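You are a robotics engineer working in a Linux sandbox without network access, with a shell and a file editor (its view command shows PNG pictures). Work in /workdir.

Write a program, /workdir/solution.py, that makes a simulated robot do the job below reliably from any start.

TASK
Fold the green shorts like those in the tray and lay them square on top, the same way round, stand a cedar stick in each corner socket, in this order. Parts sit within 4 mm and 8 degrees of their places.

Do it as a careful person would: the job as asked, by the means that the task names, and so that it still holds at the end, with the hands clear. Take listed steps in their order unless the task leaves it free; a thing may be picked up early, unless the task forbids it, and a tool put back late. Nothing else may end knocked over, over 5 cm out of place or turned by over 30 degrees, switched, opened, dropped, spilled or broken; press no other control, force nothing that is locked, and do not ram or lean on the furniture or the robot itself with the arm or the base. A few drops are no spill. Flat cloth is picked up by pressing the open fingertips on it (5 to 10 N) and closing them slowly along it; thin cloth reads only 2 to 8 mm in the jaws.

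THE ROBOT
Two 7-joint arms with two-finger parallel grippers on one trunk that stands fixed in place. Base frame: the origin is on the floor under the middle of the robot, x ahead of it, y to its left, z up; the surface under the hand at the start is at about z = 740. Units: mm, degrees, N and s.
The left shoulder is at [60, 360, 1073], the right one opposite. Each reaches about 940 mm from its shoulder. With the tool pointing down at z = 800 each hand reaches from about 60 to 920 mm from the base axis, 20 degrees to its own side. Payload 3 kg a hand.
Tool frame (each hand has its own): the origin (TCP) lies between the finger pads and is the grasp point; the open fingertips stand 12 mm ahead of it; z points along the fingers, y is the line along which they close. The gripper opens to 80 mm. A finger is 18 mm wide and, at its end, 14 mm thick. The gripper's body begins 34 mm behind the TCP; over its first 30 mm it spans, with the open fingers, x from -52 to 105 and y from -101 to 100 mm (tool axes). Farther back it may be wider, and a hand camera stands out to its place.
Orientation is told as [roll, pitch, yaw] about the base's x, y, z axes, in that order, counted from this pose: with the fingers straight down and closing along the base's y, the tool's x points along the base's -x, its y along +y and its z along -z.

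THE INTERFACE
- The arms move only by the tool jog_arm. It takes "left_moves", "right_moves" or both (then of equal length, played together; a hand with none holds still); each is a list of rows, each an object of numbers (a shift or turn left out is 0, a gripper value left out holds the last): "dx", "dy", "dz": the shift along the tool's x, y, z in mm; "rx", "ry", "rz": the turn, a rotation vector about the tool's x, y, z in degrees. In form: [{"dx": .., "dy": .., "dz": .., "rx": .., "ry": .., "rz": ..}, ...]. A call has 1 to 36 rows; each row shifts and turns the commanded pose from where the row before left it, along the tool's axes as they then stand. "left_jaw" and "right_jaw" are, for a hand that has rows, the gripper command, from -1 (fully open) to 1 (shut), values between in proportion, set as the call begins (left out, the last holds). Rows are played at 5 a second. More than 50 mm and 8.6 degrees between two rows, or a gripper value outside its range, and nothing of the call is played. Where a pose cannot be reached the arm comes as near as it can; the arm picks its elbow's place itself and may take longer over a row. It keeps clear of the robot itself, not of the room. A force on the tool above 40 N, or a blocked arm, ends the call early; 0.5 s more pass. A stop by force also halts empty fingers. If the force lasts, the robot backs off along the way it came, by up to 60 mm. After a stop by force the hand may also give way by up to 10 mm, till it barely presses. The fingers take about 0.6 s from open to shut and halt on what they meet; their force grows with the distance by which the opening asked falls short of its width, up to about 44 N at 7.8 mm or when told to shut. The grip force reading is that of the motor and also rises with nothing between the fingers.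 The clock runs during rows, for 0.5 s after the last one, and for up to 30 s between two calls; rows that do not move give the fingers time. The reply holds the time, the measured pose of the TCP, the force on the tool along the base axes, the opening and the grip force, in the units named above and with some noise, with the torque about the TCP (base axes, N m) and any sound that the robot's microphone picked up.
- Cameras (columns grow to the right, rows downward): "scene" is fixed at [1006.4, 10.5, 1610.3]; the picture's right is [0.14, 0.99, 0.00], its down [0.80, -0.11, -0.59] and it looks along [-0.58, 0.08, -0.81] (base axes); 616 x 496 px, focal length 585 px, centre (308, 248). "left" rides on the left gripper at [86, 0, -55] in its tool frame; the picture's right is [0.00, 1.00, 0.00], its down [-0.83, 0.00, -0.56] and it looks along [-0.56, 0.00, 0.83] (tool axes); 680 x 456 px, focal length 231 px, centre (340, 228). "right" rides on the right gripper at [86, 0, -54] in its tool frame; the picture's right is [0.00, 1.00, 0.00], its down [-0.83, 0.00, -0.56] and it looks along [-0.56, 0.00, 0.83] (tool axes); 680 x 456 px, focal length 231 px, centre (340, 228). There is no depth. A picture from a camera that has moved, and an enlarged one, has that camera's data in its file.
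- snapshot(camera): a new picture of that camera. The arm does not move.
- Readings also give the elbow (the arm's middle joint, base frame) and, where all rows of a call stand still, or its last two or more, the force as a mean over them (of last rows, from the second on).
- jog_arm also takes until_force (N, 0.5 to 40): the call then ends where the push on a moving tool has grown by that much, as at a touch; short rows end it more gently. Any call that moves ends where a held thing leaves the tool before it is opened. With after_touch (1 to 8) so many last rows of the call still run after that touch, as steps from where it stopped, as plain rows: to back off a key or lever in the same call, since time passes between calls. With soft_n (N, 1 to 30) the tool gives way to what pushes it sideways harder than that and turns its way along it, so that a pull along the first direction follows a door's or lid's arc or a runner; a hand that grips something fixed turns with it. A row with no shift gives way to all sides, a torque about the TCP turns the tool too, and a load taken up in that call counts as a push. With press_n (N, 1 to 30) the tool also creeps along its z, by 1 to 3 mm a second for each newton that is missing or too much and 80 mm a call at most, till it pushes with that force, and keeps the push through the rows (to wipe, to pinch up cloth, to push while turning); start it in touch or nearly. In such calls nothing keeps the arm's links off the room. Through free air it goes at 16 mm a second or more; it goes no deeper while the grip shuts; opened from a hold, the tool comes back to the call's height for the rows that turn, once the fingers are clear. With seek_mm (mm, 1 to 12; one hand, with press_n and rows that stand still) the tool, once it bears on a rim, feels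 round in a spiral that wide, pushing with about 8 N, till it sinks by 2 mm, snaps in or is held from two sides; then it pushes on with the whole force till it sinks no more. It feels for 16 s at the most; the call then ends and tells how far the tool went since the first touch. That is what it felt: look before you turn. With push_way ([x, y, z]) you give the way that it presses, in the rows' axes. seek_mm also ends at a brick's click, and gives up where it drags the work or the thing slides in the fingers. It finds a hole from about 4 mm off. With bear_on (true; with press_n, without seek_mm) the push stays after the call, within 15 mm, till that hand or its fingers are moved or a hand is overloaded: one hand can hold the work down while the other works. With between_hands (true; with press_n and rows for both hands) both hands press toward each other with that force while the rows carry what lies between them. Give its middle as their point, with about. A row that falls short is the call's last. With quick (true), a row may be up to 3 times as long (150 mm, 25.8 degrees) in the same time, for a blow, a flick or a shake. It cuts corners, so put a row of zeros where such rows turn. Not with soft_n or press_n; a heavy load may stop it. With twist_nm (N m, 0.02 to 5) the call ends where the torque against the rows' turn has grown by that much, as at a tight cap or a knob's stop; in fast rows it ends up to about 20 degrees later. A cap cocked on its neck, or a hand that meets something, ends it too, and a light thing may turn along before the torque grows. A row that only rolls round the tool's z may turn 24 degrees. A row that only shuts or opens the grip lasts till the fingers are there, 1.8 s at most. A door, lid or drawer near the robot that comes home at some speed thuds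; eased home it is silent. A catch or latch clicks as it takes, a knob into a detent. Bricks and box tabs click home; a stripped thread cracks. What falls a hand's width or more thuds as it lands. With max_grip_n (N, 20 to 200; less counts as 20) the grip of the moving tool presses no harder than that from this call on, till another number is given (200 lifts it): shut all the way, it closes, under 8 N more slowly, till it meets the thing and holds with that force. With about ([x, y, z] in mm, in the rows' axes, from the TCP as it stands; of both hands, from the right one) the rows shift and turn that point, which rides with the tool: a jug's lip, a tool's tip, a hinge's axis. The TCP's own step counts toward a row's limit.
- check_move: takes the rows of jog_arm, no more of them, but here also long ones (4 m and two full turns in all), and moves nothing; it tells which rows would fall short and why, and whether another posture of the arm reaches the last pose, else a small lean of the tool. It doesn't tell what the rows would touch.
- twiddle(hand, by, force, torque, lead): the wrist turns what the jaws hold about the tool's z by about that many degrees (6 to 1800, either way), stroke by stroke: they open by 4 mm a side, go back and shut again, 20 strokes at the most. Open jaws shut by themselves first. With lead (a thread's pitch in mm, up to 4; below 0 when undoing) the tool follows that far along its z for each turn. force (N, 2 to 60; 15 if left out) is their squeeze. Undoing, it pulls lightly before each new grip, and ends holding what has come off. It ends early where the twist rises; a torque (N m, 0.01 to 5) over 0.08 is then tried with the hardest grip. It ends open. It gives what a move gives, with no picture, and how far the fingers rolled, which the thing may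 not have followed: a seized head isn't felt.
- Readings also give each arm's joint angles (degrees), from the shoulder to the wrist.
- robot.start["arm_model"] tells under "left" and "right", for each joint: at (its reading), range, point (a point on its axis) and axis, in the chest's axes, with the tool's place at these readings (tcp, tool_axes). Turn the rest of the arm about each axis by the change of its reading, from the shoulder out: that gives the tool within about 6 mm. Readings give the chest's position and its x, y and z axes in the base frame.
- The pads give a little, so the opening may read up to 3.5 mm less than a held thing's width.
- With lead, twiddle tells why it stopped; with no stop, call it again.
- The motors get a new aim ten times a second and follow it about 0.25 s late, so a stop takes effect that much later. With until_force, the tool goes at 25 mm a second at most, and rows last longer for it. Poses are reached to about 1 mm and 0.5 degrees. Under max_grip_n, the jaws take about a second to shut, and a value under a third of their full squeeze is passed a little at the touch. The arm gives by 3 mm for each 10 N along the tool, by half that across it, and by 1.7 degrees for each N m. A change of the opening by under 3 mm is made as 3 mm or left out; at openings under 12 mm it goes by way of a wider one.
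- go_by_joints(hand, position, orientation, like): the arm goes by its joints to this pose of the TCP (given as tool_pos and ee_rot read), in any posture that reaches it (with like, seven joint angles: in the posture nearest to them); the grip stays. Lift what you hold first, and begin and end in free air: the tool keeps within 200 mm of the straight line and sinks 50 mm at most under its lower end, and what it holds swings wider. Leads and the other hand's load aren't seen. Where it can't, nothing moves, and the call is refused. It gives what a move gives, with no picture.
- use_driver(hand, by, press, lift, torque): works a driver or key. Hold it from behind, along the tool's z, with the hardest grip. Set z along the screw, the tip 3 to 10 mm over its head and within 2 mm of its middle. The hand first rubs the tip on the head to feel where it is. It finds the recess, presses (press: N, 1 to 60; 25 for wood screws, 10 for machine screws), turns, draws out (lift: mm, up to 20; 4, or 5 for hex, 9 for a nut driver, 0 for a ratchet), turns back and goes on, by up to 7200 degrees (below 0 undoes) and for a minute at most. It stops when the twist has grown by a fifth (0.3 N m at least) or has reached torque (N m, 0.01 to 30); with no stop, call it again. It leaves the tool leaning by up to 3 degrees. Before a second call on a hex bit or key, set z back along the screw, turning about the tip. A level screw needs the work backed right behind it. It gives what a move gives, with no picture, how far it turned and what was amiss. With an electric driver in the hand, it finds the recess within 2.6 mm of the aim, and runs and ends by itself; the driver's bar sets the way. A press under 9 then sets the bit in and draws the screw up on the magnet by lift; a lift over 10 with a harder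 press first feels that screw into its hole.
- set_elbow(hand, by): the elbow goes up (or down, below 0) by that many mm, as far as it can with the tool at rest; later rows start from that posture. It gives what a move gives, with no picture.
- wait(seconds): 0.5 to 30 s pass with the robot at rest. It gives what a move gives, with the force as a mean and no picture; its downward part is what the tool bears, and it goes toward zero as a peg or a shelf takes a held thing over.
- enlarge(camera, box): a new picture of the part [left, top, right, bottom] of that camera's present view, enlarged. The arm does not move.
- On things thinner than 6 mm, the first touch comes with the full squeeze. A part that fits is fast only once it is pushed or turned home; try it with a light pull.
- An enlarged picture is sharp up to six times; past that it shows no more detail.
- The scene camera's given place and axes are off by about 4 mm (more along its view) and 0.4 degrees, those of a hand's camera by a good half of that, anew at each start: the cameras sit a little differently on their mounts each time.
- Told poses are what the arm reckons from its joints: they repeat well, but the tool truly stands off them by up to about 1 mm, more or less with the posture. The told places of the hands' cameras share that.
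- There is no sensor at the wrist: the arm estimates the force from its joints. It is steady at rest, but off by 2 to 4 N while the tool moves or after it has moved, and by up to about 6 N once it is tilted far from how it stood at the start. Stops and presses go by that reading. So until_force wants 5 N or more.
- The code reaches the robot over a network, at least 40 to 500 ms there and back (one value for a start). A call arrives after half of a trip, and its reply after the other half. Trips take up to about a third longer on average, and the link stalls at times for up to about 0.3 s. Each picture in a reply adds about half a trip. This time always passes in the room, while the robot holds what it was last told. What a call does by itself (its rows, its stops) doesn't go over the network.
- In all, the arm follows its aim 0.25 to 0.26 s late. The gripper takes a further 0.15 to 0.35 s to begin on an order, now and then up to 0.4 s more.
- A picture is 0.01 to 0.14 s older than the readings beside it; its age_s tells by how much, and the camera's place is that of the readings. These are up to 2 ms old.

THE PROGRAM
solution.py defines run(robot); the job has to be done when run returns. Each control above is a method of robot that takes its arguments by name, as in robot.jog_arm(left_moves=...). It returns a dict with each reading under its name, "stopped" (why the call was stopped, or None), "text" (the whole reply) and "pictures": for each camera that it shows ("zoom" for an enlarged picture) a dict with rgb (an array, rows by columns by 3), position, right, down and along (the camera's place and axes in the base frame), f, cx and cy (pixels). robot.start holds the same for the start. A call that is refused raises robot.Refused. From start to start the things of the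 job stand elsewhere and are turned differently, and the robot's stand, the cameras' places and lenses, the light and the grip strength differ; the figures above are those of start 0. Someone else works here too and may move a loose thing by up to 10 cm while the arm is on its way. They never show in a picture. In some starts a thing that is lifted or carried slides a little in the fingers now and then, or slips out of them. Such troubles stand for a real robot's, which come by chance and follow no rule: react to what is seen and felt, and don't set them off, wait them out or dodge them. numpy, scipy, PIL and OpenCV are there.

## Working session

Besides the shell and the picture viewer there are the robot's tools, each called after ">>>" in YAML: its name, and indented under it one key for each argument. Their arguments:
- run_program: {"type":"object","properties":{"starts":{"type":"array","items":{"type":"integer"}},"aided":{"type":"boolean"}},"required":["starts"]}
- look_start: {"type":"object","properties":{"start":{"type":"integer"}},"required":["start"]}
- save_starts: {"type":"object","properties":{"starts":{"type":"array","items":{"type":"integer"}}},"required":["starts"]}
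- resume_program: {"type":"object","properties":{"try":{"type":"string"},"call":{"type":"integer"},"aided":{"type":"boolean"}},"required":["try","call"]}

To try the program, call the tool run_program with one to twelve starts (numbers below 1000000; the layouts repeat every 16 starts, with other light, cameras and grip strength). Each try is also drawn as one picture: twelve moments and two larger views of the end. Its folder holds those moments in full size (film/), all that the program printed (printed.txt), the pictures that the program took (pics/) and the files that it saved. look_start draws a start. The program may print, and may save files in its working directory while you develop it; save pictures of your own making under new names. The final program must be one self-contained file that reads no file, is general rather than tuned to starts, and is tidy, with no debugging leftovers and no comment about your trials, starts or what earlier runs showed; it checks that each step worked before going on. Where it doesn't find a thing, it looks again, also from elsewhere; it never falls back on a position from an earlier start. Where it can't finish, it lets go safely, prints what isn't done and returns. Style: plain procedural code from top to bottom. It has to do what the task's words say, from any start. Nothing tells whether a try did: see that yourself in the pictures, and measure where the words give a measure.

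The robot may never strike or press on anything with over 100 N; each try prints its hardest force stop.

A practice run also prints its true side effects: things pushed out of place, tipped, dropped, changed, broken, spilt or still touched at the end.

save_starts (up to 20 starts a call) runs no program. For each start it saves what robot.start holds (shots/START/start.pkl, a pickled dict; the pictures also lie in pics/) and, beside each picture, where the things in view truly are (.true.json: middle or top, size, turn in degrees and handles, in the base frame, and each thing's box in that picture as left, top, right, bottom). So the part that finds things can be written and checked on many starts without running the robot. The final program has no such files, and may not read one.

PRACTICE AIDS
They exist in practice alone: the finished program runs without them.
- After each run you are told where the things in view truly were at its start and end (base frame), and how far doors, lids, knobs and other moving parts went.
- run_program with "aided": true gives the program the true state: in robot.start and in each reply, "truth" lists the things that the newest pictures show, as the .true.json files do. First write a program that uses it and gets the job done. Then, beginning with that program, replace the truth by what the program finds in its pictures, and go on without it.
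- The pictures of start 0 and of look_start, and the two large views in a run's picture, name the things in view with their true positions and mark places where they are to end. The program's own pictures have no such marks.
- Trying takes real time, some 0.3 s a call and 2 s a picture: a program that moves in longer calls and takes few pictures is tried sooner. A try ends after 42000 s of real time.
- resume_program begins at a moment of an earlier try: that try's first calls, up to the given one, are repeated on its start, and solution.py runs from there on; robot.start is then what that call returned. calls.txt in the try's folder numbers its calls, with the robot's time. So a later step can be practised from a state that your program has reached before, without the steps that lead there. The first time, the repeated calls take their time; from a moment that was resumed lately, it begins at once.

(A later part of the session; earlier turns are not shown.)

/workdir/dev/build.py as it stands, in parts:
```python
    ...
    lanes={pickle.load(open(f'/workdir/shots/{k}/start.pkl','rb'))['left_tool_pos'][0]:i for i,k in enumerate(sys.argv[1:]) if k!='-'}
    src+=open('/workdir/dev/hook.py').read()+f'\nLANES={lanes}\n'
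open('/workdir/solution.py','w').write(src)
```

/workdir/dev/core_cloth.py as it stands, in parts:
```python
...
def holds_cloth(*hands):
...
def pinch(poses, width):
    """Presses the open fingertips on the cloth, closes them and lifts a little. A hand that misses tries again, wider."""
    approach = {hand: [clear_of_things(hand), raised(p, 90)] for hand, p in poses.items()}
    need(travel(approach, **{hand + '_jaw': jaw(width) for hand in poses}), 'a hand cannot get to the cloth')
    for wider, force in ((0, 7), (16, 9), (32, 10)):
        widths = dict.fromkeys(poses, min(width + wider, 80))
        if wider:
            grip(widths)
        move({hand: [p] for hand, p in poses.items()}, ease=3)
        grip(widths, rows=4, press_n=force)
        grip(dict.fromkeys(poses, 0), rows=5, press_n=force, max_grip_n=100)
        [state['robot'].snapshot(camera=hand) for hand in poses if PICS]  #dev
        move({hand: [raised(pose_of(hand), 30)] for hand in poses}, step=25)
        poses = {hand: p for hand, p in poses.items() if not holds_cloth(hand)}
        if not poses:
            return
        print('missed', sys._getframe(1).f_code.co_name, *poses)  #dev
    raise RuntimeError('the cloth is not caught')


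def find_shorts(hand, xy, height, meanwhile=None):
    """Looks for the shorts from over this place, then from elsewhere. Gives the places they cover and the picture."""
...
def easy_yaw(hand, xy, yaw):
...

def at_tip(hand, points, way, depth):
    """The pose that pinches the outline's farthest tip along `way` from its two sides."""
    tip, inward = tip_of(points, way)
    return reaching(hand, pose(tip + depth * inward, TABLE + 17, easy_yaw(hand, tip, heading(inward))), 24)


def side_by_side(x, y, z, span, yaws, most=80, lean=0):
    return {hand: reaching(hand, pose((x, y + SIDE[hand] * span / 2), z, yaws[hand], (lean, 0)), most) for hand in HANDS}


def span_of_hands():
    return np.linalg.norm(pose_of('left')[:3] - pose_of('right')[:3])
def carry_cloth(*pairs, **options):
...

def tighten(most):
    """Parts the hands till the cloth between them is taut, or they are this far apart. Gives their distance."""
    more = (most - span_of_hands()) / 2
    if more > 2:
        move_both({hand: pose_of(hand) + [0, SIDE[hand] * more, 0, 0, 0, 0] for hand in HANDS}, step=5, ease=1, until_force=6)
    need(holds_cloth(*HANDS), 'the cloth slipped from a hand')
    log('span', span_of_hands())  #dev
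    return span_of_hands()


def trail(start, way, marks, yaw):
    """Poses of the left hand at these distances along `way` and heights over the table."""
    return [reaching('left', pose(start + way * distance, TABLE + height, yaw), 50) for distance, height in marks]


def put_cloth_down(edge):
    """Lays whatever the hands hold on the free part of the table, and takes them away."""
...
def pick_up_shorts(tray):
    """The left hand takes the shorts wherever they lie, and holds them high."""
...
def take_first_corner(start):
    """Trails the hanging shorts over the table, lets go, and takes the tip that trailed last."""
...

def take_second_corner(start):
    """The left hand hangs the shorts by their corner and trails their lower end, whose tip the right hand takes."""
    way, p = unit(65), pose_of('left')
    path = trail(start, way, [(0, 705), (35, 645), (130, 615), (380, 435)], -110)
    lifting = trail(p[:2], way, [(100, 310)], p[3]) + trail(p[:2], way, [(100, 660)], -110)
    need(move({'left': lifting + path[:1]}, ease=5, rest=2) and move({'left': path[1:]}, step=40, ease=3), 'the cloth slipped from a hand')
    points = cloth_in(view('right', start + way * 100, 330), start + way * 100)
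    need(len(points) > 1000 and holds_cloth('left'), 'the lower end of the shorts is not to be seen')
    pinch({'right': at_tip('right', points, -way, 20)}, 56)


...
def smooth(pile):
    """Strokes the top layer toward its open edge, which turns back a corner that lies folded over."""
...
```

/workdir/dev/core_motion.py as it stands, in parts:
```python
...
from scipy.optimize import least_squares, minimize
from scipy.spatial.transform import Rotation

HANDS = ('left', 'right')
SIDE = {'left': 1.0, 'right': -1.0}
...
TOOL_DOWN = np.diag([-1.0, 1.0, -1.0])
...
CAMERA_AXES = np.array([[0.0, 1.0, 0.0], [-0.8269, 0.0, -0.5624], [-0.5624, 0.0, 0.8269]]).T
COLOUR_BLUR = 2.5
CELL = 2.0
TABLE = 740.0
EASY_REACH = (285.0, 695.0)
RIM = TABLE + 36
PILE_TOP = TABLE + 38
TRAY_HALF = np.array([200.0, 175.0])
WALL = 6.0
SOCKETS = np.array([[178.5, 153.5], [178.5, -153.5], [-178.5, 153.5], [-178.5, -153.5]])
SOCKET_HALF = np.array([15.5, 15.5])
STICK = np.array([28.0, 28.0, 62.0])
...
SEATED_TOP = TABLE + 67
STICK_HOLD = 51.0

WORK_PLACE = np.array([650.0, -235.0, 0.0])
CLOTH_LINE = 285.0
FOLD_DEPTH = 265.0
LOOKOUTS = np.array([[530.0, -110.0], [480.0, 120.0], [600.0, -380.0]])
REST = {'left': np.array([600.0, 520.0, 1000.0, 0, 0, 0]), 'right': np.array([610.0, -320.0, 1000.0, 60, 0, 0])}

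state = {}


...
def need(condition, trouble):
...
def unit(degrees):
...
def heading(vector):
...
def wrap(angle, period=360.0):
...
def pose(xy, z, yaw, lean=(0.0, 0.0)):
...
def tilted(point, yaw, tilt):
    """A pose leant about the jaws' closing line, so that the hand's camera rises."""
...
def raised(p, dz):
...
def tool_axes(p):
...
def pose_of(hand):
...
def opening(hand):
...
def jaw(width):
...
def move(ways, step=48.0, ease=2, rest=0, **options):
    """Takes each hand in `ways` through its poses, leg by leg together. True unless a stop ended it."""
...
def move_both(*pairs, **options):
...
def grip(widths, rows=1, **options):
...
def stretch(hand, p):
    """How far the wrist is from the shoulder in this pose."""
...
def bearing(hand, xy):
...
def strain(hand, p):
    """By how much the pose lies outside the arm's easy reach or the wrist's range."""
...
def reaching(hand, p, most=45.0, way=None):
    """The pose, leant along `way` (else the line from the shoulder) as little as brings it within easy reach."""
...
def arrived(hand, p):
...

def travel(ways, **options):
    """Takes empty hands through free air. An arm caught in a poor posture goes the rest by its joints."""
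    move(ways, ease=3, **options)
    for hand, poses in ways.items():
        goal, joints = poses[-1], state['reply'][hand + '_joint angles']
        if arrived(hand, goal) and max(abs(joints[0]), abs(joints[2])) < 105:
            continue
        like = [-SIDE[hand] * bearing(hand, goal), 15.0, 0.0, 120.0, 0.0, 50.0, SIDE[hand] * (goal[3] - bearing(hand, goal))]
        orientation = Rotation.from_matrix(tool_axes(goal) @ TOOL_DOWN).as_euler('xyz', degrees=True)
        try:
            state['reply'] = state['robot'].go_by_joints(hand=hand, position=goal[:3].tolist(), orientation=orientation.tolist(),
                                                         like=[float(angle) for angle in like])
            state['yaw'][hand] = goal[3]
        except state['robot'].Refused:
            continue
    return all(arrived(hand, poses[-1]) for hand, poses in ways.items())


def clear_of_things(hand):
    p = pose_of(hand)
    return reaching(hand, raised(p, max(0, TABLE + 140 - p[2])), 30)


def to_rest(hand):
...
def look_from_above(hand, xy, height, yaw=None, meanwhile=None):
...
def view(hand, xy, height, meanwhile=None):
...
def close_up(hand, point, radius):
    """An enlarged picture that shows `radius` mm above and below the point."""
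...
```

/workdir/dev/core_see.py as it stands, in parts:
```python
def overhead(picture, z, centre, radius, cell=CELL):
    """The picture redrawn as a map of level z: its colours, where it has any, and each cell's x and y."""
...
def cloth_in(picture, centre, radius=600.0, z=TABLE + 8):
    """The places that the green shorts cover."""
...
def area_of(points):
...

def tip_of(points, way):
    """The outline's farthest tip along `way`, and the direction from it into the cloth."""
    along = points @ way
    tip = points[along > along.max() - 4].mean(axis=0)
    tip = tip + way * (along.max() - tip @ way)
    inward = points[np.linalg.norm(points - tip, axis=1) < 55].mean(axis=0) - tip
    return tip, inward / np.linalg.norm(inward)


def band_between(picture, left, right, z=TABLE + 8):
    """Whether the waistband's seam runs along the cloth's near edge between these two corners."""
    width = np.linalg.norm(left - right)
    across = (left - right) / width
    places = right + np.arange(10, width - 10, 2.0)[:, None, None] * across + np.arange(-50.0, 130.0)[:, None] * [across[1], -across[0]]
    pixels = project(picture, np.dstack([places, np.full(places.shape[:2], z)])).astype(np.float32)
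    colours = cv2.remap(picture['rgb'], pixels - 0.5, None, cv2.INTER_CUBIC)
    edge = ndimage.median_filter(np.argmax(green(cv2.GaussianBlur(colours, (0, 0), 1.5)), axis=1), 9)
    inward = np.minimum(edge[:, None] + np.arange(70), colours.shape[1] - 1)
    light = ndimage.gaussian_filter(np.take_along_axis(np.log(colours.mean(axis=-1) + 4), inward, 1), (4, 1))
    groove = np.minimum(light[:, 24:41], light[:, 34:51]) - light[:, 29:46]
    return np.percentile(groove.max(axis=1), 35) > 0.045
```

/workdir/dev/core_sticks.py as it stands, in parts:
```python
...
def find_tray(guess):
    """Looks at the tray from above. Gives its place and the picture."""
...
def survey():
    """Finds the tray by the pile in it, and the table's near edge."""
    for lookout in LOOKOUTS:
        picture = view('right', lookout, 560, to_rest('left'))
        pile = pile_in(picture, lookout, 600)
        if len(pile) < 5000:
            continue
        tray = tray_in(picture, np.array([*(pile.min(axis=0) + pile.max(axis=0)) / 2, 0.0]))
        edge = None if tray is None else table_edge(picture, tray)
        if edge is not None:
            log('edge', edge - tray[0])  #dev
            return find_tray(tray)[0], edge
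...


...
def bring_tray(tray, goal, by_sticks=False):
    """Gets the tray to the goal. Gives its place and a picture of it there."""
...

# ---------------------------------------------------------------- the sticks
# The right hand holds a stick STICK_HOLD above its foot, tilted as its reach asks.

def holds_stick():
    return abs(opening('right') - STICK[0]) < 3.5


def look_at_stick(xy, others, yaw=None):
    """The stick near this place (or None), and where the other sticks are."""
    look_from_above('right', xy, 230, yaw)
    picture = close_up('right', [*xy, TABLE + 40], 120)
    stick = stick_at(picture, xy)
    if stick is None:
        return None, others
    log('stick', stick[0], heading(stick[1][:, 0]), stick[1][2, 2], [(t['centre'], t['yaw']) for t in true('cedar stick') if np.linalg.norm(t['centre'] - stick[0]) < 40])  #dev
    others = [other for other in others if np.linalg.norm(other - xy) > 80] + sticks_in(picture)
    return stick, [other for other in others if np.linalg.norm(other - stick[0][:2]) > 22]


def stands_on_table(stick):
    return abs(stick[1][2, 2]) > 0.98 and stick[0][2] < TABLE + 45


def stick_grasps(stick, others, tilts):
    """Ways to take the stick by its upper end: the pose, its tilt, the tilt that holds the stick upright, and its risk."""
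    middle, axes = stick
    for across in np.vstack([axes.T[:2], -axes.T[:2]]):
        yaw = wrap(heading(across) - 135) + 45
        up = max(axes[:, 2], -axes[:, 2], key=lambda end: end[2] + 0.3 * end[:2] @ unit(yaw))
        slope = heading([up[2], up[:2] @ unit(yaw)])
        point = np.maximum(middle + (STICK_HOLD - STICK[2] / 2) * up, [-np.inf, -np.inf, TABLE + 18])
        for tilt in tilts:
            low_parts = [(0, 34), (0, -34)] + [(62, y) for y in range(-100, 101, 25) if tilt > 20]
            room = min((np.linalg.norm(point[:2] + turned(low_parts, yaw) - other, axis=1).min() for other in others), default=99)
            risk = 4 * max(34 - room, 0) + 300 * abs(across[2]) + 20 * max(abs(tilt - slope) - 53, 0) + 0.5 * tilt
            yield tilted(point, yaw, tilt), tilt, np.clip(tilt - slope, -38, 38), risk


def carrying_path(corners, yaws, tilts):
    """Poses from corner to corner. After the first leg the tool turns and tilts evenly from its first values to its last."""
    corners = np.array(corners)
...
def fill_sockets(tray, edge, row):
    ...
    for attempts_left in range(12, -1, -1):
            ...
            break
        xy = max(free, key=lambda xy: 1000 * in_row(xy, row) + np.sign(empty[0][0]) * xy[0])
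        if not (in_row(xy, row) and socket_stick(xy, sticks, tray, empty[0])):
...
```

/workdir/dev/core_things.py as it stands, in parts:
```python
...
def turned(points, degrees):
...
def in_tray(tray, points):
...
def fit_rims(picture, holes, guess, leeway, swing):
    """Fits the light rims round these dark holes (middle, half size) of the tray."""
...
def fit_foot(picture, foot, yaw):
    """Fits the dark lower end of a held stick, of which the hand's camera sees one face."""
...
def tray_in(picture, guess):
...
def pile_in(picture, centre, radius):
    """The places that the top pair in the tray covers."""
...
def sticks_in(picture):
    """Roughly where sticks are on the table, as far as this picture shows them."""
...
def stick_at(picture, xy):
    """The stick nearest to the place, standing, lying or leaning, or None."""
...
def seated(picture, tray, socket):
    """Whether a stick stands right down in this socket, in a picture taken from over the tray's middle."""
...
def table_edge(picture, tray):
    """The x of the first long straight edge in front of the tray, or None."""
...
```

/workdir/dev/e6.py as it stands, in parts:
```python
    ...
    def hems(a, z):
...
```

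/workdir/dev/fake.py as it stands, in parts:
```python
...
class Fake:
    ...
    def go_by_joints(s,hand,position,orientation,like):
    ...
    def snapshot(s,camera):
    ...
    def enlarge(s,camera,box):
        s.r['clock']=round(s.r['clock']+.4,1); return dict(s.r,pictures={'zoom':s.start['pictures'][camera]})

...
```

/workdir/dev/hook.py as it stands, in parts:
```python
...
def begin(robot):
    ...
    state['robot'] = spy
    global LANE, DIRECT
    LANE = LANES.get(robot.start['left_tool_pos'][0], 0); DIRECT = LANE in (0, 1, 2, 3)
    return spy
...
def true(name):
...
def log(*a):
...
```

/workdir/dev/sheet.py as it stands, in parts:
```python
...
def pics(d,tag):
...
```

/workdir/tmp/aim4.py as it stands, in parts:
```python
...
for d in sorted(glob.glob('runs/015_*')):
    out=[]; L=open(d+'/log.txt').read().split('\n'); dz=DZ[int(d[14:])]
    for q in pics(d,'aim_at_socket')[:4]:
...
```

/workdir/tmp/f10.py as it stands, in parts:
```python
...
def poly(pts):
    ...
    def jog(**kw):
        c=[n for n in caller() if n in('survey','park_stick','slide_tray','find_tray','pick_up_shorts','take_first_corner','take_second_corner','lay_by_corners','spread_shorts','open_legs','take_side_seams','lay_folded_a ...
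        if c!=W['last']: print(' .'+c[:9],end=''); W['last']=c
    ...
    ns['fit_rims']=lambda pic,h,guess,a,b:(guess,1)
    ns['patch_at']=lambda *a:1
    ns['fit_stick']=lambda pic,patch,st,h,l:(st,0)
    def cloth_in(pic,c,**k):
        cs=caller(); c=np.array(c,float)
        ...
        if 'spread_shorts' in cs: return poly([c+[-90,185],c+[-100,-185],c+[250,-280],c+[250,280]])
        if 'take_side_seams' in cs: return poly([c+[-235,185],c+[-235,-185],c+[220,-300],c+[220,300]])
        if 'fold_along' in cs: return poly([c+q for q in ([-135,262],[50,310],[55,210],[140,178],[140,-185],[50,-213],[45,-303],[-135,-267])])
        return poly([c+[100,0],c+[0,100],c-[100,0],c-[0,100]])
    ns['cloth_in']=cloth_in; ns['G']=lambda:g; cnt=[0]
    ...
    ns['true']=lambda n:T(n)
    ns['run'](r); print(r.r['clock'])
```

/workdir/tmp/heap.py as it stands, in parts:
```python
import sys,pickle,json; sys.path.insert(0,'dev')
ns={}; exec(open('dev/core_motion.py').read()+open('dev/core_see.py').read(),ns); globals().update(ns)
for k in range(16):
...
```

```bash
cd /workdir && cat > tmp/hh.py <<'E'
import sys; sys.path.insert(0,'/workdir/tmp'); from data import *
rows=[]
for d in sys.argv[2:]:
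  for p in pics(d,sys.argv[1]):
    P=cloth_in(p,(620,285)); g=T(p,'green shorts')
    if len(P)<1000 or not g: continue
    l,r=tip_of(P,unit(152))[0],tip_of(P,unit(208))[0]; W=np.array(g[0]['own_corners'])[2:,:2]
    e=[int(np.linalg.norm(W-t,axis=1).min()) for t in (l,r)]
    rows.append((max(e),p['name'].rsplit(' ',1)[0],e,int(area_of(P)/1000),int(np.linalg.norm(l-r)),int(l[0]-r[0]),int((l[1]+r[1])/2-285),np.linalg.norm(l-r)>100 and int(band_between(p,l,r))))
for r in sorted(rows): print(*r[1:])
E
python tmp/hh.py spread_shorts runs/015_*
```

```text
4 097 [5, 7] 163 363 -92 -53 0
4 147 [7, 4] 149 352 -121 -71 1
10 143 [8, 8] 161 352 22 -7 1
6 097 [5, 9] 130 358 -75 -69 1
2 097 [6, 17] 173 338 -8 59 1
12 097 [9, 23] 169 338 -24 16 1
0 107 [26, 27] 111 319 -109 -104 1
7 126 [35, 28] 122 295 17 20 1
11 097 [6, 37] 171 316 -13 18 1
7 102 [41, 79] 122 292 -47 -144 0
9 097 [83, 111] 93 172 0 -22 0
3 097 [2, 167] 119 296 -6 -112 0
10 092 [40, 168] 122 208 71 -94 0
4 109 [207, 193] 108 18 -5 152 False
9 139 [138, 207] 122 345 116 -53 0
0 155 [133, 229] 90 455 2 46 0
3 155 [155, 233] 108 92 31 -133 False
15 097 [243, 141] 84 419 -12 -20 0
10 104 [277, 45] 78 408 138 17 0
8 097 [279, 126] 89 480 49 70 0
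7 114 [281, 70] 123 280 -58 -91 0
8 134 [183, 337] 98 520 -123 -17 0
15 139 [165, 343] 74 476 -52 1 0
9 151 [379, 39] 65 519 155 53 0
```

```bash
cd /workdir && cp -r dev dev_015 && python - <<'E'
s=open('dev/core_see.py').read()
s=s[:s.index('def band_between')].rstrip()+'''


def end_of(points, axis, low, high, sign=1):
    """The median place of the outline's end along this axis (0 for x, 1 for y), over a strip of the other axis."""
    across = points[:, 1 - axis]
    lines = np.unique(across[(across >= min(low, high)) & (across <= max(low, high))])
    return sign * np.median([(sign * points[across == line, axis]).max() for line in lines]) if len(lines) else np.nan
'''
open('dev/core_see.py','w').write(s)

s=open('dev/core_motion.py').read()
a=s.index('def travel'); b=s.index('def clear_of_things')
s=s[:a]+'''def go_by_joints(hand, goal, like):
    orientation = Rotation.from_matrix(tool_axes(goal) @ TOOL_DOWN).as_euler('xyz', degrees=True)
    try:
        state['reply'] = state['robot'].go_by_joints(hand=hand, position=goal[:3].tolist(), orientation=orientation.tolist(),
                                                     like=[float(angle) for angle in like])
    except state['robot'].Refused:
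        return
    state['yaw'][hand] = goal[3]


def travel(ways, **options):
    """Takes empty hands through free air. An arm caught in a poor posture goes the rest by its joints."""
    if not move(ways, ease=3, **options):
        return False
    for hand, poses in ways.items():
        goal, joints = poses[-1], state['reply'][hand + '_joint angles']
        if not arrived(hand, goal) or max(abs(joints[0]), abs(joints[2])) > 105:
            way = SIDE[hand] * bearing(hand, goal)
            go_by_joints(hand, goal, [-way, 15, 0, 120, 0, 50, SIDE[hand] * goal[3] - way])
    return all(arrived(hand, poses[-1]) for hand, poses in ways.items())


'''+s[b:]
s=s.replace("from scipy.spatial.transform","from scipy.spatial import KDTree\nfrom scipy.spatial.transform")
s=s.replace("FOLD_DEPTH = 265.0\n","LEG_LENGTH = 200.0\n")
s=s.replace("COLOUR_BLUR = 2.5\n","HAND_EDGE = np.array([[-52.0, y, -34.0] for y in range(-100, 101, 20)])\nCOLOUR_BLUR = 2.5\n")
s=s.replace("STICK_HOLD = 51.0\n","STICK_HOLD = 51.0\nLOW_LIFT = 12.0\nPROBES = 2.6 * np.array([[0, 0], [1, 0], [-1, 0], [0, 1], [0, -1], [1, 1], [1, -1], [-1, -1], [-1, 1]])\n")
open('dev/core_motion.py','w').write(s)

s=open('dev/core_sticks.py').read()
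a=s.index('# ---------------------------------------------------------------- the sticks')
s=s[:a]+'''# ---------------------------------------------------------------- the sticks
# The right hand holds a stick STICK_HOLD above its foot, tilted as its reach asks.

def holds_stick():
    return np.abs(opening('right') - STICK).min() < 3.5


def look_at_stick(xy, others, yaw=None):
    """The stick near this place (or None), and where the other sticks are."""
    look_from_above('right', xy, 230, yaw)
    picture = close_up('right', [*xy, TABLE + 40], 120)
    stick = stick_at(picture, xy)
    if stick is None:
        return None, others
    log('stick', stick[0], heading(stick[1][:, 0]), stick[1][2, 2], [(t['centre'], t['yaw']) for t in true('cedar stick') if np.linalg.norm(t['centre'] - stick[0]) < 40])  #dev
    others = [other for other in others if np.linalg.norm(other - xy) > 80]
    for other in sticks_in(picture):
        fit = stick_at(picture, other)
        others.append(other if fit is None else fit[0][:2])
    return stick, [other for other in others if np.linalg.norm(other - stick[0][:2]) > 22]


def stands_on_table(stick):
    return abs(stick[1][2, 2]) > 0.98 and stick[0][2] < TABLE + 45


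def stick_grasps(stick, tilts):
    """Ways to take the stick: the pose, the width there, the tilts for taking and for setting down, the height of the hold, a cost."""
    middle, axes = stick
    lowest = [-np.inf, -np.inf, TABLE + 18]
    for across, width in zip(np.vstack([axes.T, -axes.T]), np.tile(STICK, 2)):
        yaw = wrap(heading(across) - 135) + 45
        up = max(axes[:, 2], -axes[:, 2], key=lambda end: end[2] + 0.3 * end[:2] @ unit(yaw))
        slope = heading([up[2], up[:2] @ unit(yaw)])
        upper_end = np.maximum(middle + (STICK_HOLD - STICK[2] / 2) * up, lowest)
        askew = 300 * abs(across[2])
        for tilt in tilts:
            if width < STICK[2] and abs(tilt - slope) < 56:
                yield tilted(upper_end, yaw, tilt), width, (tilt, np.clip(tilt - slope, -38, 38)), STICK_HOLD, askew + 0.5 * tilt
            if abs(up[2]) < 0.7:
                yield tilted(np.maximum(middle, lowest), yaw, tilt - 14), width, (tilt - 14,) * 2, 18, askew + 0.5 * tilt + 20 + width


def off_tray(points, tray):
    return (np.abs(turned(points[..., :2] - tray[:2], -tray[2])) - TRAY_HALF).max(axis=-1)


def clash(p, width, others, tray):
    """By how much the open hand in this pose would come too near to other sticks and to the tray's walls."""
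    fingers = [[0, side * (width / 2 + 16), 10] for side in (1, -1)]
    parts = p[:3] + np.vstack([fingers, HAND_EDGE]) @ tool_axes(p).T
    room = min([np.linalg.norm(part[:2] - other) for part in parts for other in others if part[2] < TABLE + STICK[2] + 5] + [36])
    outside = off_tray(parts, tray)
    on_wall = np.minimum(16 - np.r_[np.abs(outside[:2] + WALL / 2), outside[2:]], RIM + 6 - parts[:, 2])
    return 36 - room + max(on_wall.max(), 0)


def carrying_path(corners, yaws, tilts):
    """Poses from corner to corner. After the first leg the tool turns and tilts evenly from its first values to its last."""
    corners = np.array(corners)
    marks = np.r_[0.0, np.cumsum(np.linalg.norm(np.diff(corners[:, :2], axis=0), axis=1) + 1e-3)]
    stops = np.union1d(marks[1:], np.linspace(marks[1], marks[-1], 14))
    return [tilted([np.interp(stop, marks, column) for column in corners.T], np.interp(stop, marks[[1, -1]], yaws),
                   np.interp(stop, marks[[1, -1]], tilts)) for stop in stops]


def carry_stick(stick, others, tray, route, tilts, yaws):
    """Takes the stick in the easiest way along the route (x, y, height over the table). Gives the path, or None if it is lost."""
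    plans = []
    for grasp, width, tilting, hold, cost in stick_grasps(stick, tilts):
        corners = [grasp[:3]] + [[x, y, TABLE + hold + lift] for x, y, lift in [(*grasp[:2], route[0][2]), *route]]
        for yaw in np.add(yaws, 90 * (width == STICK[2])):
            path = carrying_path(corners, [grasp[3], yaw], tilting)
            risk = 6 * (clash(grasp, width, others, tray) + clash(raised(path[-1], -LOW_LIFT), width, others, tray))
            effort = max(strain('right', p) for p in [grasp, *path]) + 0.04 * (abs(yaw - grasp[3]) + abs(grasp[3] - pose_of('right')[3]))
            plans.append((cost + risk + effort, grasp, width, path))
    _, grasp, width, path = min(plans, key=lambda plan: plan[0])
    log('plan', _, width, grasp, path[-1])  #dev
    if travel({'right': [raised(grasp, 80)]}, right_jaw=jaw(width + 20)):
        care = {'step': 30} if stands_on_table(stick) else {'step': 5, 'until_force': 12}
        if move({'right': [grasp]}, **care) or pose_of('right')[2] < grasp[2] + 10:
            grip({'right': 0}, max_grip_n=200)
            if holds_stick() and move({'right': path}, step=40, ease=3) and holds_stick():
                return path
    set_stick_down()
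    return None


def set_stick_down():
    """Lowers a held stick till it touches, and takes the hand away."""
    if holds_stick():
        move({'right': [raised(pose_of('right'), TABLE + 14 - pose_of('right')[2])]}, step=3, ease=1, until_force=6)
    release_stick()


def release_stick():
    grip({'right': max(opening('right'), STICK[0]) + 18})
    move({'right': [raised(pose_of('right'), 75)]}, step=30)


def free_way(corners, others, tray):
    points = np.vstack([np.linspace(a, b, 40) for a, b in zip(corners, corners[1:])])
    return off_tray(points, tray).min() > 20 and all(np.linalg.norm(points - other, axis=1).min() > 40 for other in others)


def park_stick(xy, sticks, tray, edge, row):
    """Brings the stick to the farthest free place of the row, keeping it just over the table where the way is free."""
    stick, others = look_at_stick(xy, sticks)
    if stick is None:
        return
    spot = max(row, key=lambda place: min([np.linalg.norm(place - other) for other in others] + [45]))
    ways = [[spot], [(edge + 60, stick[0][1]), (edge + 60, spot[1]), spot]]
    routes = [[(*corner, LOW_LIFT) for corner in way] for way in ways if stands_on_table(stick) and free_way([stick[0][:2], *way], others, tray)]
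    routes.append([(*spot, 100), (*spot, LOW_LIFT)])
    if carry_stick(stick, others, tray, routes[0], (14, 26, 38), (-90, 90)):
        set_stick_down()


def in_row(xy, row):
    return np.linalg.norm(row - xy, axis=1).min() < 22


def clear_sticks_away(tray, edge, row):
    """Lines the sticks up beside the tray, out of the way of the tray and the cloth."""
    misses = 0
    for _ in range(14):
        sticks = sticks_in(view('right', LOOKOUTS[misses % len(LOOKOUTS)], 560))
        loose = [xy for xy in sticks if not in_row(xy, row)]
        if loose:
            park_stick(min(loose, key=lambda xy: xy[1] + 0.7 * xy[0]), sticks, tray, edge, row)
        elif len(sticks) == len(SOCKETS) or misses == len(LOOKOUTS) - 1:
            return
        else:
            misses += 1
    raise RuntimeError('the sticks cannot be cleared away')


def aim_at_socket(tray, socket, hover):
    """The pose that has the held stick's foot on the socket's mouth, or None.

    The socket is seen from outside the tray and from inside; the two views agree only at the camera's true height."""
    mouth = np.array([*in_tray(tray, socket), RIM])
    sights = []
    for share in (1.3, 0.7):
        move({'right': [np.r_[in_tray(tray, socket * [1, share]), hover[2:]]]}, step=30, rest=1)
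        foot = raised(pose_of('right'), -STICK_HOLD)[:3]
        picture = close_up('right', (foot + mouth) / 2, 62)
        fits = [fit_rims(picture, [(0, SOCKET_HALF)], np.array([*mouth[:2], tray[2]]), 10, 0)]
        if not sights:
            fits.append(fit_foot(picture, foot, hover[3]))
            hand = foot[:2]
        log('fits', *[f[0][:2] for f in fits], *[f[1] for f in fits])  #dev
        if min(score for _, score in fits) < 0.5:
            return None
        sights += [(place[:2], (place[:2] - picture['position'][:2]) / (picture['position'][2] - RIM)) for place, _ in fits]
    places, slants = np.array(sights).transpose(1, 0, 2)
    higher = (places[0, 1] - places[2, 1]) / (slants[2, 1] - slants[0, 1])
    outer, foot, inner = places + higher * slants
    log('aim', higher, (outer + inner) / 2, foot - hand)  #dev
    return np.r_[(outer + inner) / 2 + hand - foot, RIM + STICK_HOLD, hover[3:]]


def feel_into_socket(aim):
    """Lowers the stick at the aim and, where it meets the rim, at places round it. True once it is in."""
    for offset in PROBES:
        spot = aim + [*offset, 0, 0, 0, 0]
        move({'right': [np.r_[pose_of('right')[:2], aim[2] + 8, aim[3:]], raised(spot, 7)]}, step=15, rest=1)
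        move({'right': [raised(spot, -27)]}, step=3.5, ease=1, until_force=7)
        log('probe', offset, pose_of('right')[2] - aim[2])  #dev
        if not holds_stick() or pose_of('right')[2] < aim[2] - 12:
            return True
    move({'right': [raised(spot, 9)]})
    return False


def socket_stick(stick, others, tray, socket, filled):
    """Takes a stick from the row, low along the tray's end to the socket, and stands it in there, or else back in the row."""
    corner, beside = in_tray(tray, [socket[0], -200]), in_tray(tray, socket * [1, 1.3])
    hover = RIM - TABLE + 10
    lift = hover + 35 * any(np.linalg.norm(corner - place) < 80 for place in filled)
    route = [(tray[0] + 125 * np.sign(socket[0]), stick[0][1], lift), (*corner, lift), (*beside, lift), (*beside, hover)]
    path = carry_stick(stick, others, tray, route, (14,), (180 + tray[2],))
    if path is None:
        return
    for _ in range(2):
        aim = aim_at_socket(tray, socket, path[-1])
        if not holds_stick() or aim is not None and feel_into_socket(aim):
            release_stick()
            return
    move({'right': path[::-1]}, step=40, ease=3)
    set_stick_down()


def fill_sockets(tray, edge, row):
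    """Stands a stick in each socket. Gives the tray's place, and the sockets that stay empty."""
    for attempts_left in range(14, -1, -1):
        tray, picture = find_tray(tray)
        empty = [socket for socket in SOCKETS if not seated(picture, tray, socket)]
        if not empty or not attempts_left:
            break
        filled = [in_tray(tray, socket) for socket in SOCKETS if seated(picture, tray, socket)]
        for lookout in [None, *LOOKOUTS]:
            sticks = sticks_in(picture if lookout is None else view('right', lookout, 560))
            free = [xy for xy in sticks if all(np.linalg.norm(xy - place) > 35 for place in filled)]
            if free:
                break
        else:
            break
        xy = max(free, key=lambda xy: np.sign(empty[0][0]) * xy[0] - 1000 * in_row(xy, row))
        stick, others = look_at_stick(xy, sticks, 90) if in_row(xy, row) else (None, None)
        if stick is not None and stands_on_table(stick):
            socket_stick(stick, others, tray, empty[0], filled)
        else:
            park_stick(xy, sticks, tray, edge, row)
    return tray, empty
'''
open('dev/core_sticks.py','w').write(s)
E
```

```text
(no output)
```

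```bash
cd /workdir && python - <<'E'
s=open('dev/core_sticks.py').read()
s=s.replace("np.sign(empty[0][0]) * xy[0] - 1000 * in_row(xy, row))","1000 * in_row(xy, row) + np.sign(empty[0][0]) * xy[0])")
s=s.replace("step=3, ease=1, until_force=6)","step=2, ease=1, until_force=6)")
open('dev/core_sticks.py','w').write(s)

s=open('dev/core_cloth.py').read()
s=s.replace("""        move({hand: [p] for hand, p in poses.items()}, ease=3)
        grip(widths, rows=4""","""        move({hand: [raised(p, (widths[hand] / 2 + 14) * abs(tool_axes(p)[2, 1]))] for hand, p in poses.items()}, ease=3)
        grip(widths, rows=4""")
a=s.index('def at_tip'); b=s.index('def side_by_side')
s=s[:a]+'''def at_tip(hand, points, way, depth):
    """The pose that pinches the outline's farthest tip along `way` from its two sides."""
    tip, inward = tip_of(points, way)
    p = pose(tip + depth * inward, TABLE + 17, easy_yaw(hand, tip, heading(inward)))
    if stretch(hand, p) > EASY_REACH[1]:
        askew = wrap(p[3] - bearing(hand, p), 180)
        p[3] += np.clip(askew, -30, 30) - askew
    return reaching(hand, p, 34, unit(p[3]))


'''+s[b:]
a=s.index('def tighten'); b=s.index('def trail')
s=s[:a]+'''def tighten(most):
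    """Parts the hands till the cloth between them is taut, or they are this far apart. Gives their distance."""
    for _ in range(3):
        more = (most - span_of_hands()) / 2
        if more < 2:
            break
        move_both({hand: pose_of(hand) + [0, SIDE[hand] * more, 0, 0, 0, 0] for hand in HANDS}, step=4, ease=1, until_force=6)
        need(holds_cloth(*HANDS), 'the cloth slipped from a hand')
        tension = np.mean([-SIDE[hand] * state['reply'][hand + '_contact_force'][1] for hand in HANDS])
        log('span', span_of_hands(), tension)  #dev
        if tension > 3.5:
            break
    return span_of_hands()


'''+s[b:]
a=s.index('def take_second_corner')
s=s[:a]+'''def take_second_corner(start, yaw):
    """The left hand hangs the shorts by their corner and trails their lower end. True if the right hand gets its bare tip."""
    way, p = unit(heading([660, 650] - start)), pose_of('left')
    path = trail(start, way, [(-70, 735), (70, 650), (330, 590), (560, 420)], yaw)
    path = trail(start, way, PATHS[state.get('path', LANE % 2)], yaw)  #dev
    lifting = trail(p[:2], way, [(100, 310)], p[3]) + trail(p[:2], way, [(100, 660)], yaw) if p[2] < TABLE + 60 else \\
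        [reaching('left', pose((start[0] + 90, 400), TABLE + 560, yaw))]
    need(move({'left': lifting + path[:1]}, ease=5, rest=2) and move({'left': path[1:]}, step=40, ease=3), 'the cloth slipped from a hand')
    if 'path' in state: return way  #dev
    points = cloth_in(view('right', start + way * 170, 330), start + way * 170)
    need(len(points) > 1000 and holds_cloth('left'), 'the lower end of the shorts is not to be seen')
    pinch({'right': at_tip('right', points, -way, 18)}, 52)
    return opening('right') < 6.2


def lay_by_corners(near):
    """Stretches the shorts between the hands and lays them down away from the robot, their lower edge at x = near."""
    def hands(x, z):
        return side_by_side(x, CLOTH_LINE, TABLE + z, span, {'left': -90, 'right': 90})

    span, far = min(span_of_hands(), 530) - 10, 845
    carry_cloth({hand: raised(pose_of(hand), 150 if pose_of(hand)[2] < TABLE + 160 else 20) for hand in HANDS},
                hands(near + 40, 550), ease=4, rest=1)
    span = min(tighten(605) - 40, 550)
    carry_cloth(hands(near - 15, 495), ease=3, rest=3)
    carry_cloth(hands(near + 25, 420), hands(near + 110, 380), hands(far, 460 + near - far), step=35, ease=3)


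def waist_corners(points):
    return {hand: tip_of(points, unit(180 - 28 * SIDE[hand])) for hand in HANDS}


def spread_shorts(tray, edge):
    """Gets the shorts lying open with their waistband toward the robot. Gives the places they cover."""
    start, near = np.array([max(edge + 125, 490), 65]), max(edge + 55, 455)
    pick_up_shorts(tray)
    for attempt in range(9):
        if attempt % 3 == 0:
            take_first_corner(start)
        experiment(start)  #dev
        single = take_second_corner(start, (-110, -40, -160)[attempt % 3])
        if single:
            lay_by_corners(near)
        grip({'right': 70})
        if single:
            points, _ = find_shorts('right', np.array([near + 130, CLOTH_LINE - 40]), 500)
            corners = waist_corners(points)
            log('waist', np.linalg.norm(corners['left'][0] - corners['right'][0]), area_of(points))  #dev
            if area_of(points) > 126000 and 300 < np.linalg.norm(corners['left'][0] - corners['right'][0]) < 400:
                grip({'left': 70})
                return points
        travel(to_rest('right'))
    raise RuntimeError('the shorts do not fall open')


def open_legs(points, edge):
    """Peels the shorts up by the waist till the legs' inner flaps fall open, and lays them back."""
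    def hands(x, z, most, lean):
        return side_by_side(x, CLOTH_LINE, TABLE + z, span, {'left': -45, 'right': 45}, most, lean)

    pinch({hand: reaching(hand, pose(tip + 19 * inward, TABLE + 17, -45 * SIDE[hand]), 24)
           for hand, (tip, inward) in waist_corners(points).items()}, 54)
    span, start, end = span_of_hands() - 6, (pose_of('left')[0] + pose_of('right')[0]) / 2, max(edge - 45, 390)
    top = min(start + 375, 835)
    carry_cloth(hands(start + 110, 160, 30, 10), hands(top, 365, 80, 15), step=40, ease=3, rest=3)
    if span < 320:
        span = tighten(335) - 6
    carry_cloth(hands(top - 25, min(top - end - 10, 345), 80, 15), hands(end + 60, 90, 10, 10), hands(end, 24, 0, 4), step=35, ease=3)
    grip(dict.fromkeys(HANDS, 60))
    points, _ = find_shorts('left', np.array([end + 220, CLOTH_LINE]), 540, to_rest('right'))
    log('area', area_of(points))  #dev
    need(area_of(points) > 180000, 'the shorts do not lie flat')
    return points


# ---------------------------------------------------------------- folding the shorts
# Those on the pile are halved along and across: one fold toward the robot, one to its left, the waistband on top at the far side.

def take_side_seams(points):
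    """Each hand pinches a side seam where the fold across is to run."""
    seams = {}
    for hand, side in SIDE.items():
        outmost = side * (side * points[:, 1]).max()
        x = end_of(points, 0, outmost - 15 * side, outmost - 115 * side) - LEG_LENGTH
        y = end_of(points, 1, x - 4, x + 4, side) - 15 * side
        seams[hand] = reaching(hand, pose((x, y), TABLE + 17, 89 - side), 16)
    log('seams', seams['left'][:2], seams['right'][:2])  #dev
    pinch(seams, 40)


def lay_doubled(pile):
    """Hangs the shorts from their side seams and lays them down doubled, the right half on the pile."""
    def hands(x, z, most=60, y=pile[1] + 168, drop=30):
        pair = side_by_side(x, y, TABLE + z, span, {'left': 88, 'right': 90}, most, 10)
        return {'left': raised(pair['left'], -drop), 'right': pair['right']}

    fold, span = pile[0] - 133, span_of_hands() - 6
    x, y = (pose_of('left')[:2] + pose_of('right')[:2]) / 2
    carry_cloth({hand: raised(pose_of(hand), 145) for hand in HANDS}, hands(max(x, fold + 130), 330, y=y - 0.1 * (y - pile[1]), drop=0),
                hands(fold + 200, 390, drop=0), ease=4, rest=1)
    span = tighten(550) - 6
    need(span > 490, 'the side seams are not caught')
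    carry_cloth(hands(fold + 375, 355), ease=3, rest=3)
    state['robot'].snapshot(camera='scene')  #dev
    carry_cloth(hands(fold + 335, 315), hands(fold + 255, 280), hands(fold + 150, 195, 10), hands(fold + 55, 108, 0), hands(fold, 59, 0),
                step=30, ease=3)


def lies_doubled(halves, middle):
    """Whether the fold is straight, and waistband and hems lie where they should, on both sides of the fold's middle."""
    for hand, side in SIDE.items():
        points = (halves[hand] - middle) * [1, side]
        fold, band, corner, hem = end_of(points, 0, 5, 50, -1), end_of(points, 0, 0, 30), end_of(points, 0, 140, 155), end_of(points, 0, 225, 255)
        log('doubled', hand, fold, band, corner, hem)  #dev
        if not (fold < 24 and 235 < band < 280 and 228 < corner < 280 and 160 < hem < 235):
            return False
    return True


def fold_across(pile):
    """Lays the held shorts down doubled. Gives the fold's two ends and the outer corners of the hems."""
    for relays_left in (2, 1, 0):
        lay_doubled(pile)
        ends = {hand: pose_of(hand)[:2] for hand in HANDS}
        middle = (ends['left'] + ends['right']) / 2
        grip({'left': 40})
        picture = view('left', middle + [130, 30], 480)
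        halves = {hand: cloth_in(picture, middle + [130, 0], z=z) for hand, z in (('left', TABLE + 12), ('right', PILE_TOP + 7))}
        need(len(halves['left']) > 1000, 'the shorts are not to be seen')
        ends['left'] = tip_of(halves['left'], unit(140))[0] + [8, -17]
        if lies_doubled(halves, middle):
            break
        need(relays_left, 'the shorts do not lie evenly doubled')
        pinch({'left': pose(ends['left'], TABLE + 17, 88)}, 36)
    grip({'right': 40})
    travel({'left': [pose((580, 480), TABLE + 240, 60)], 'right': [raised(pose_of('right'), 140)]})
    return ends, {'left': tip_of(halves['left'], unit(55))[0], 'right': tip_of(halves['right'], unit(-60))[0]}


def fold_along(ends, hems):
    """Turns the left half over onto the right: the right hand leads with the hem, the left follows with the fold."""
    middle = (ends['left'] + ends['right']) / 2
    log('hems', hems['left'] - ends['left'], hems['right'] - ends['right'])  #dev
    move({'right': [pose(middle + [180, 60], TABLE + 220, 190)]})
    pinch({'right': reaching('right', pose(hems['left'] + 17 * unit(225), TABLE + 17, 216), 36, unit(36))}, 46)
    aside = pose(ends['left'] + 172 * unit(-36), TABLE + 55, 144, (6, 8))
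    need(move({'right': [aside]}, step=30, ease=3), 'the cloth slipped from a hand')
    if state['reply']['right_joint angles'][2] < 25:
        go_by_joints('right', aside, ELBOW_OUT)
    pinch({'left': pose(ends['left'], TABLE + 17, 88, (0, -12))}, 34)
    pairs = []
    for x, y, z, hem_way, hem_rise, yaw in ((25, 205, 110, -42, 10, 80), (75, 125, 200, -50, 0, 50), (100, 20, 235, -55, -15, 20),
                                            (95, -90, 210, -54, -40, -10), (75, -175, 120, -45, 0, -30)):
        xy = middle + [x, y]
        pairs.append({'left': pose(xy, TABLE + z, min(yaw, bearing('left', xy) + 105), 10 * unit(hem_way) + [0, -25]),
                      'right': pose(xy + 165 * unit(hem_way), TABLE + z + hem_rise, hem_way + 180, [0, 5] - 8 * unit(hem_way))})
    last = pairs[-1]
    last['right'][:3] = [*(hems['right'] + [-8, 20]), PILE_TOP + 28]
    apart = last['left'][:3] - last['right'][:3]
    last['left'][:3] = last['right'][:3] + apart * 168 / np.linalg.norm(apart)
    carry_cloth(*pairs, step=30, ease=3)
    move({'right': [raised(last['right'], -9)]})
    grip({'right': 36})
    move({'right': [raised(pose_of('right'), 90), pose((640, -580), TABLE + 260, 120)]})
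    state['robot'].snapshot(camera='right')  #dev
    closing = [pose(ends['right'] + [60, 45], PILE_TOP + 82, -45, (10, -15)), pose(ends['right'] + [34, 0], PILE_TOP + 47, -85, (12, -12)),
               pose(ends['right'] + [12, 0], PILE_TOP + 25, -90, (12, -12))]
    need(move({'left': closing}, step=20, ease=3), 'the cloth slipped from a hand')
    state['robot'].snapshot(camera='right')  #dev
    grip({'left': 36})
    travel({'left': [raised(pose_of('left'), 100), REST['left']]})


def inspect_fold(outline):
    """Checks that the folded shorts cover the pile's outline closely and that their top is smooth."""
    pile = middle_of(outline)
    look_from_above('right', pile, 460)
    picture = close_up('right', [*pile, PILE_TOP + 12], 230)
    points = cloth_in(picture, pile, 260, PILE_TOP + 12)
    need(len(points) > 1000, 'the shorts are not on the pile')
    beyond = np.array([outline.min(axis=0) - points.min(axis=0), points.max(axis=0) - outline.max(axis=0)])
    apart = max(KDTree(outline).query(points)[0].max(), KDTree(points).query(outline)[0].max())
    colours, _, places = overhead(picture, PILE_TOP + 17, pile, 150)
    x, y = np.moveaxis(places - pile, -1, 0)
    top = (np.abs(x + 20) < 85) & (y < 135) & (y > 0.42 * x - 25)
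    creases = ndimage.gaussian_gradient_magnitude(np.log(colours[..., 1] + 4.0), 1.2)[top] > 0.03
    log('neat', beyond, apart, creases.sum())  #dev
    need(-16 <= beyond.min() and beyond.max() <= 21 and -10 <= beyond.sum(axis=0).min() and apart < 32, 'the shorts do not lie square on the pile')
    need(creases.mean() < 0.025, 'the shorts do not lie smooth')


def fold_shorts(tray, outline, edge):
    for _ in range(6):
        try:
            take_side_seams(open_legs(spread_shorts(tray, edge), edge))
            fold_along(*fold_across(middle_of(outline)))
            inspect_fold(outline)
            need(state['robot'].t > AGAIN, 'GOOD')  #dev
            return True
        except RuntimeError as trouble:
            print('Starting the fold again:', trouble)
            log('AGAIN', trouble)  #dev
            put_cloth_down(edge)
            if state['robot'].t > LIMIT: return False  #dev
    return False


def run(robot):
    state.update(robot=robot, reply=robot.start, yaw={'left': -70.0, 'right': 70.0})
    begin(robot)  #dev
    try:
        home, edge = survey()
        row = np.array([[max(edge + 60, 525) + 70 * place, min(home[1], WORK_PLACE[1]) - 222] for place in (3, 2, 1, 0)])
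        clear_sticks_away(home, edge, row)
        tray, picture = bring_tray(home, WORK_PLACE)
        outline = pile_in(picture, tray[:2], 260)
        folded = fold_shorts(tray, outline, edge)
        tray, empty = fill_sockets(tray, edge, row)
        bring_tray(tray, home, by_sticks=not empty)
        print('folded', folded, 'empty', len(empty))  #dev
    except RuntimeError as trouble:
        print('Not done:', trouble)
    travel({**to_rest('left'), **to_rest('right')})
'''
open('dev/core_cloth.py','w').write(s)

s=open('dev/core_see.py').read()
s=s.replace('def tip_of','''def middle_of(points):
    return (points.min(axis=0) + points.max(axis=0)) / 2


def tip_of''')
open('dev/core_see.py','w').write(s)
s=open('dev/core_sticks.py').read()
s=s.replace("np.array([*(pile.min(axis=0) + pile.max(axis=0)) / 2, 0.0])","np.array([*middle_of(pile), 0.0])")
open('dev/core_sticks.py','w').write(s)
s=open('dev/core_motion.py').read()
s=s.replace("\nstate = {}","ELBOW_OUT = (3, 64, 44, 80, -50, 45, -84)\n\nstate = {}")
open('dev/core_motion.py','w').write(s)
s=open('dev/hook.py').read()
s=s.replace("global LANE, DIRECT","global LANE").replace("; DIRECT = LANE in (0, 1, 2, 3)","")
s+='''AGAIN = 520; LIMIT = 600
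PATHS = [[(-110, 750), (0, 735), (470, 410), (600, 380)], [(-70, 735), (70, 650), (330, 590), (560, 420)]]
def experiment(start):
    if state.get('exp'): return
    state['exp'] = 1
    travel({'right': [clear_of_things('right'), pose((start[0] - 20, -230), 1130, 80, (0, 12))]})
    try:
        for k in range(12):
            yaw = [-110, -20, -170, -70, 40, -150][(k // 2 + LANE // 2) % 6]; state['path'] = (k + LANE) % 2
            way = take_second_corner(start, yaw)
            state['robot'].snapshot(camera='right'); log('EXP', k, yaw, state['path'], heading(way))
    finally:
        del state['path']
'''
open('dev/hook.py','w').write(s)
E
sed -n 1,40p dev/core_motion.py | grep -n ELBOW
```

```text
38:ELBOW_OUT = (3, 64, 44, 80, -50, 45, -84)
```

```bash
cd /workdir && python - <<'E'
s=open('dev/core_cloth.py').read()
s=s.replace("""    for attempt in range(9):
        if attempt % 3 == 0:
            take_first_corner(start)
        experiment(start)  #dev
        single = take_second_corner(start, (-110, -40, -160)[attempt % 3])
""","""    take_first_corner(start)
    experiment(start)  #dev
    for yaw in (-110, -40, -160, -80):
        single = take_second_corner(start, yaw)
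""")
open('dev/core_cloth.py','w').write(s)
s=open('tmp/f10.py').read()
s=s.replace("'lay_folded_across','fold_along','smooth','inspect'","'lay_doubled','fold_across','fold_along','inspect_fold','put_cloth_down'")
s=s.replace("    ns['patch_at']","    ns['fit_foot']=lambda pic,foot,yaw:(foot,1)\n    ns['patch_at']")
s=s.replace("'take_side_seams' in cs: return poly([c+[-235,185],c+[-235,-185],c+[220,-300],c+[220,300]])","'open_legs' in cs: return poly([c+[-235,185],c+[-235,-185],c+[220,-310],c+[220,310]])")
s=s.replace("'fold_along' in cs: return","'fold_across' in cs: cnt[0]+=1; return").replace("[140,178],[140,-185]","[140-50*(cnt[0]==1),178],[135,-185]")
s=s.replace("        return poly([c+[100,0]","        if 'inspect_fold' in cs: return ns['pile_in'](0,0,0)\n        return poly([c+[100,0]").replace("def cloth_in(pic,c,**k)","def cloth_in(pic,c,*a,**k)")
s=s.replace("    ns['run'](r)","    ns['AGAIN']=0; ns['LIMIT']=0\n    if not os.environ.get('EXP'): ns['state']['exp']=1\n    ns['run'](r)")
open('tmp/f10.py','w').write(s)
s=open('dev/fake.py').read()
s=s.replace("pictures={'zoom':s.start['pictures'][camera]}","pictures={'zoom':dict(s.start['pictures'][camera],position=np.array(s.r[camera+'_tool_pos'])+[80,0,60])}")
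open('dev/fake.py','w').write(s)
E
python dev/build.py 9 10 11 15 4 0 2 3 6 12 8 7; (EXP=1 python tmp/f10.py 9 > tmp/o1.txt 2>&1 &) ; python tmp/f10.py 6 > tmp/o2.txt 2>&1; sleep 25; cut -c1-420 tmp/o1.txt tmp/o2.txt
```

```text
start 9
 .survey .find_tray .run .park_stic .run .park_stic .run .park_stic .run .park_stic .run .slide_tra .find_tray .pick_up_s .take_firs .spread_sh   BYJOINTS right [ 470. -230. 1130.] [-109.   39.  132.  136.  -19.   68.  -45.]
 .take_seco .lay_by_co .spread_sh .open_legs .take_side .lay_doubl .fold_acro .lay_doubl .fold_acro .fold_alon   BYJOINTS right [657.  76. 795.] [  36.   51.    0.   86.    5.   34. -112.]
 .inspect_fStarting the fold again: the shorts do not lie smooth
 .put_cloth .find_tray .fill_sock .socket_st .find_tray .fill_sock .socket_st .find_tray .fill_sock .socket_st .find_tray .fill_sock .socket_st .find_tray   BYJOINTS right [ 681. -228. 1132.] [-130.  -45.  114.   65.   35.  110.  -19.]
 .slide_tra .find_trayfolded False empty 0
 .run650.4
start 6
 .survey .find_tray .run .park_stic .run .park_stic .run .park_stic .run .park_stic .run .slide_tra .find_tray .pick_up_s .take_firs .take_seco .lay_by_co .spread_sh .open_legs .take_side .lay_doubl .fold_acro .lay_doubl .fold_acro .fold_alon .inspect_fStarting the fold again: the shorts do not lie smooth
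 .put_cloth .find_tray .fill_sock .socket_st .find_tray .fill_sock .socket_st .find_tray .fill_sock .socket_st .find_tray .fill_sock .socket_st .find_tray   BYJOINTS right [ 681. -228. 1132.] [-130.  -45.  113.   64.   35.  110.  -19.]
 .slide_tra .find_trayfolded False empty 0
 .run492.6
```

```bash
cd /workdir && cat > tmp/reg.py <<'E'
import sys; sys.path.insert(0,'/workdir/tmp'); from data import *
E=[];bad=0;t0=time.time();ed=[]
for d in sys.argv[1:]:
  for p in pics(d,'survey')[:1]+pics(d,'find_tray')[::2]:
    t=T(p,'storage tray')
    if not t: continue
    t=np.array([*t[0]['centre'][:2],wrap(t[0]['yaw'],90)]); f=tray_in(p,np.array([t[0]+12,t[1]-15,0]))
    if f is None: bad+=1; print('none',p['name']); continue
    E.append(f-t)
    if p['tag']=='survey': ed.append(round(table_edge(p,f)-t[0]))
print(len(E),bad,np.abs(E).max(0).round(1),np.std(E,0).round(1),ed,(time.time()-t0)/len(E))
E
python tmp/reg.py runs/015_*
cat > tmp/dbl.py <<'E'
import sys,re; sys.path.insert(0,'/workdir/tmp'); from data import *
s=open('/workdir/dev/core_cloth.py').read(); exec(s[s.index('def lies_doubled'):s.index('def fold_across')].replace('return False','print("X",end="")'))
def log(*a): print(a[1][0],np.round(a[2:]).tolist(),end=' ')
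for d in sys.argv[1:]:
  for p in pics(d,'fold_along')[:1]:
    l=[l for l in open(d+'/log.txt') if '<lay_folded_across>' in l and int(l.split()[0])<int(p['name'].split()[1])][-2]
    m=np.mean([eval(x)[:2] for x in re.findall(r'[LR]\[\d+\] (\[.*?\])',l)],0)
    h={hand: cloth_in(p, m + [130, 0], z=z) for hand, z in (('left', TABLE + 12), ('right', PILE_TOP + 7))}
    print(p['name'],end=' '); lies_doubled(h,m); print((tip_of(h['left'],unit(140))[0]+[8,-17]-eval(re.findall(r'L\[\d+\] (\[.*?\])',l)[0])[:2]).round())
E
python tmp/dbl.py runs/015_*
```

```text
57 0 [4.5 3.7 0.6] [2.1 1.3 0.2] [] 1.9267728286877013
10 158 fold_along l [2.0, 243.0, 227.0, 180.0] Xr [6.0, 239.0, 242.0, 212.0] [ -9. -11.]
11 122 fold_along l [4.0, 232.0, 226.0, 192.0] Xr [6.0, 223.0, 236.0, 234.0] X[-2. -8.]
12 121 fold_along l [10.0, 270.0, 252.0, 188.0] r [14.0, 258.0, 249.0, 208.0] [ 8. -7.]
2 121 fold_along l [28.0, 288.0, 219.0, 192.0] Xr [34.0, 273.0, 268.0, 200.0] X[ 8. -8.]
4 170 fold_along l [18.0, 280.0, 262.0, 172.0] Xr [22.0, 268.0, 260.0, 196.0] [ 6. -6.]
6 121 fold_along l [-2.0, 298.0, 267.0, 194.0] Xr [-0.0, 282.0, 272.0, 176.0] X[ 6. -1.]
7 150 fold_along l [12.0, 312.0, 261.0, 182.0] Xr [14.0, 296.0, 274.0, 182.0] X[11. -1.]
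```

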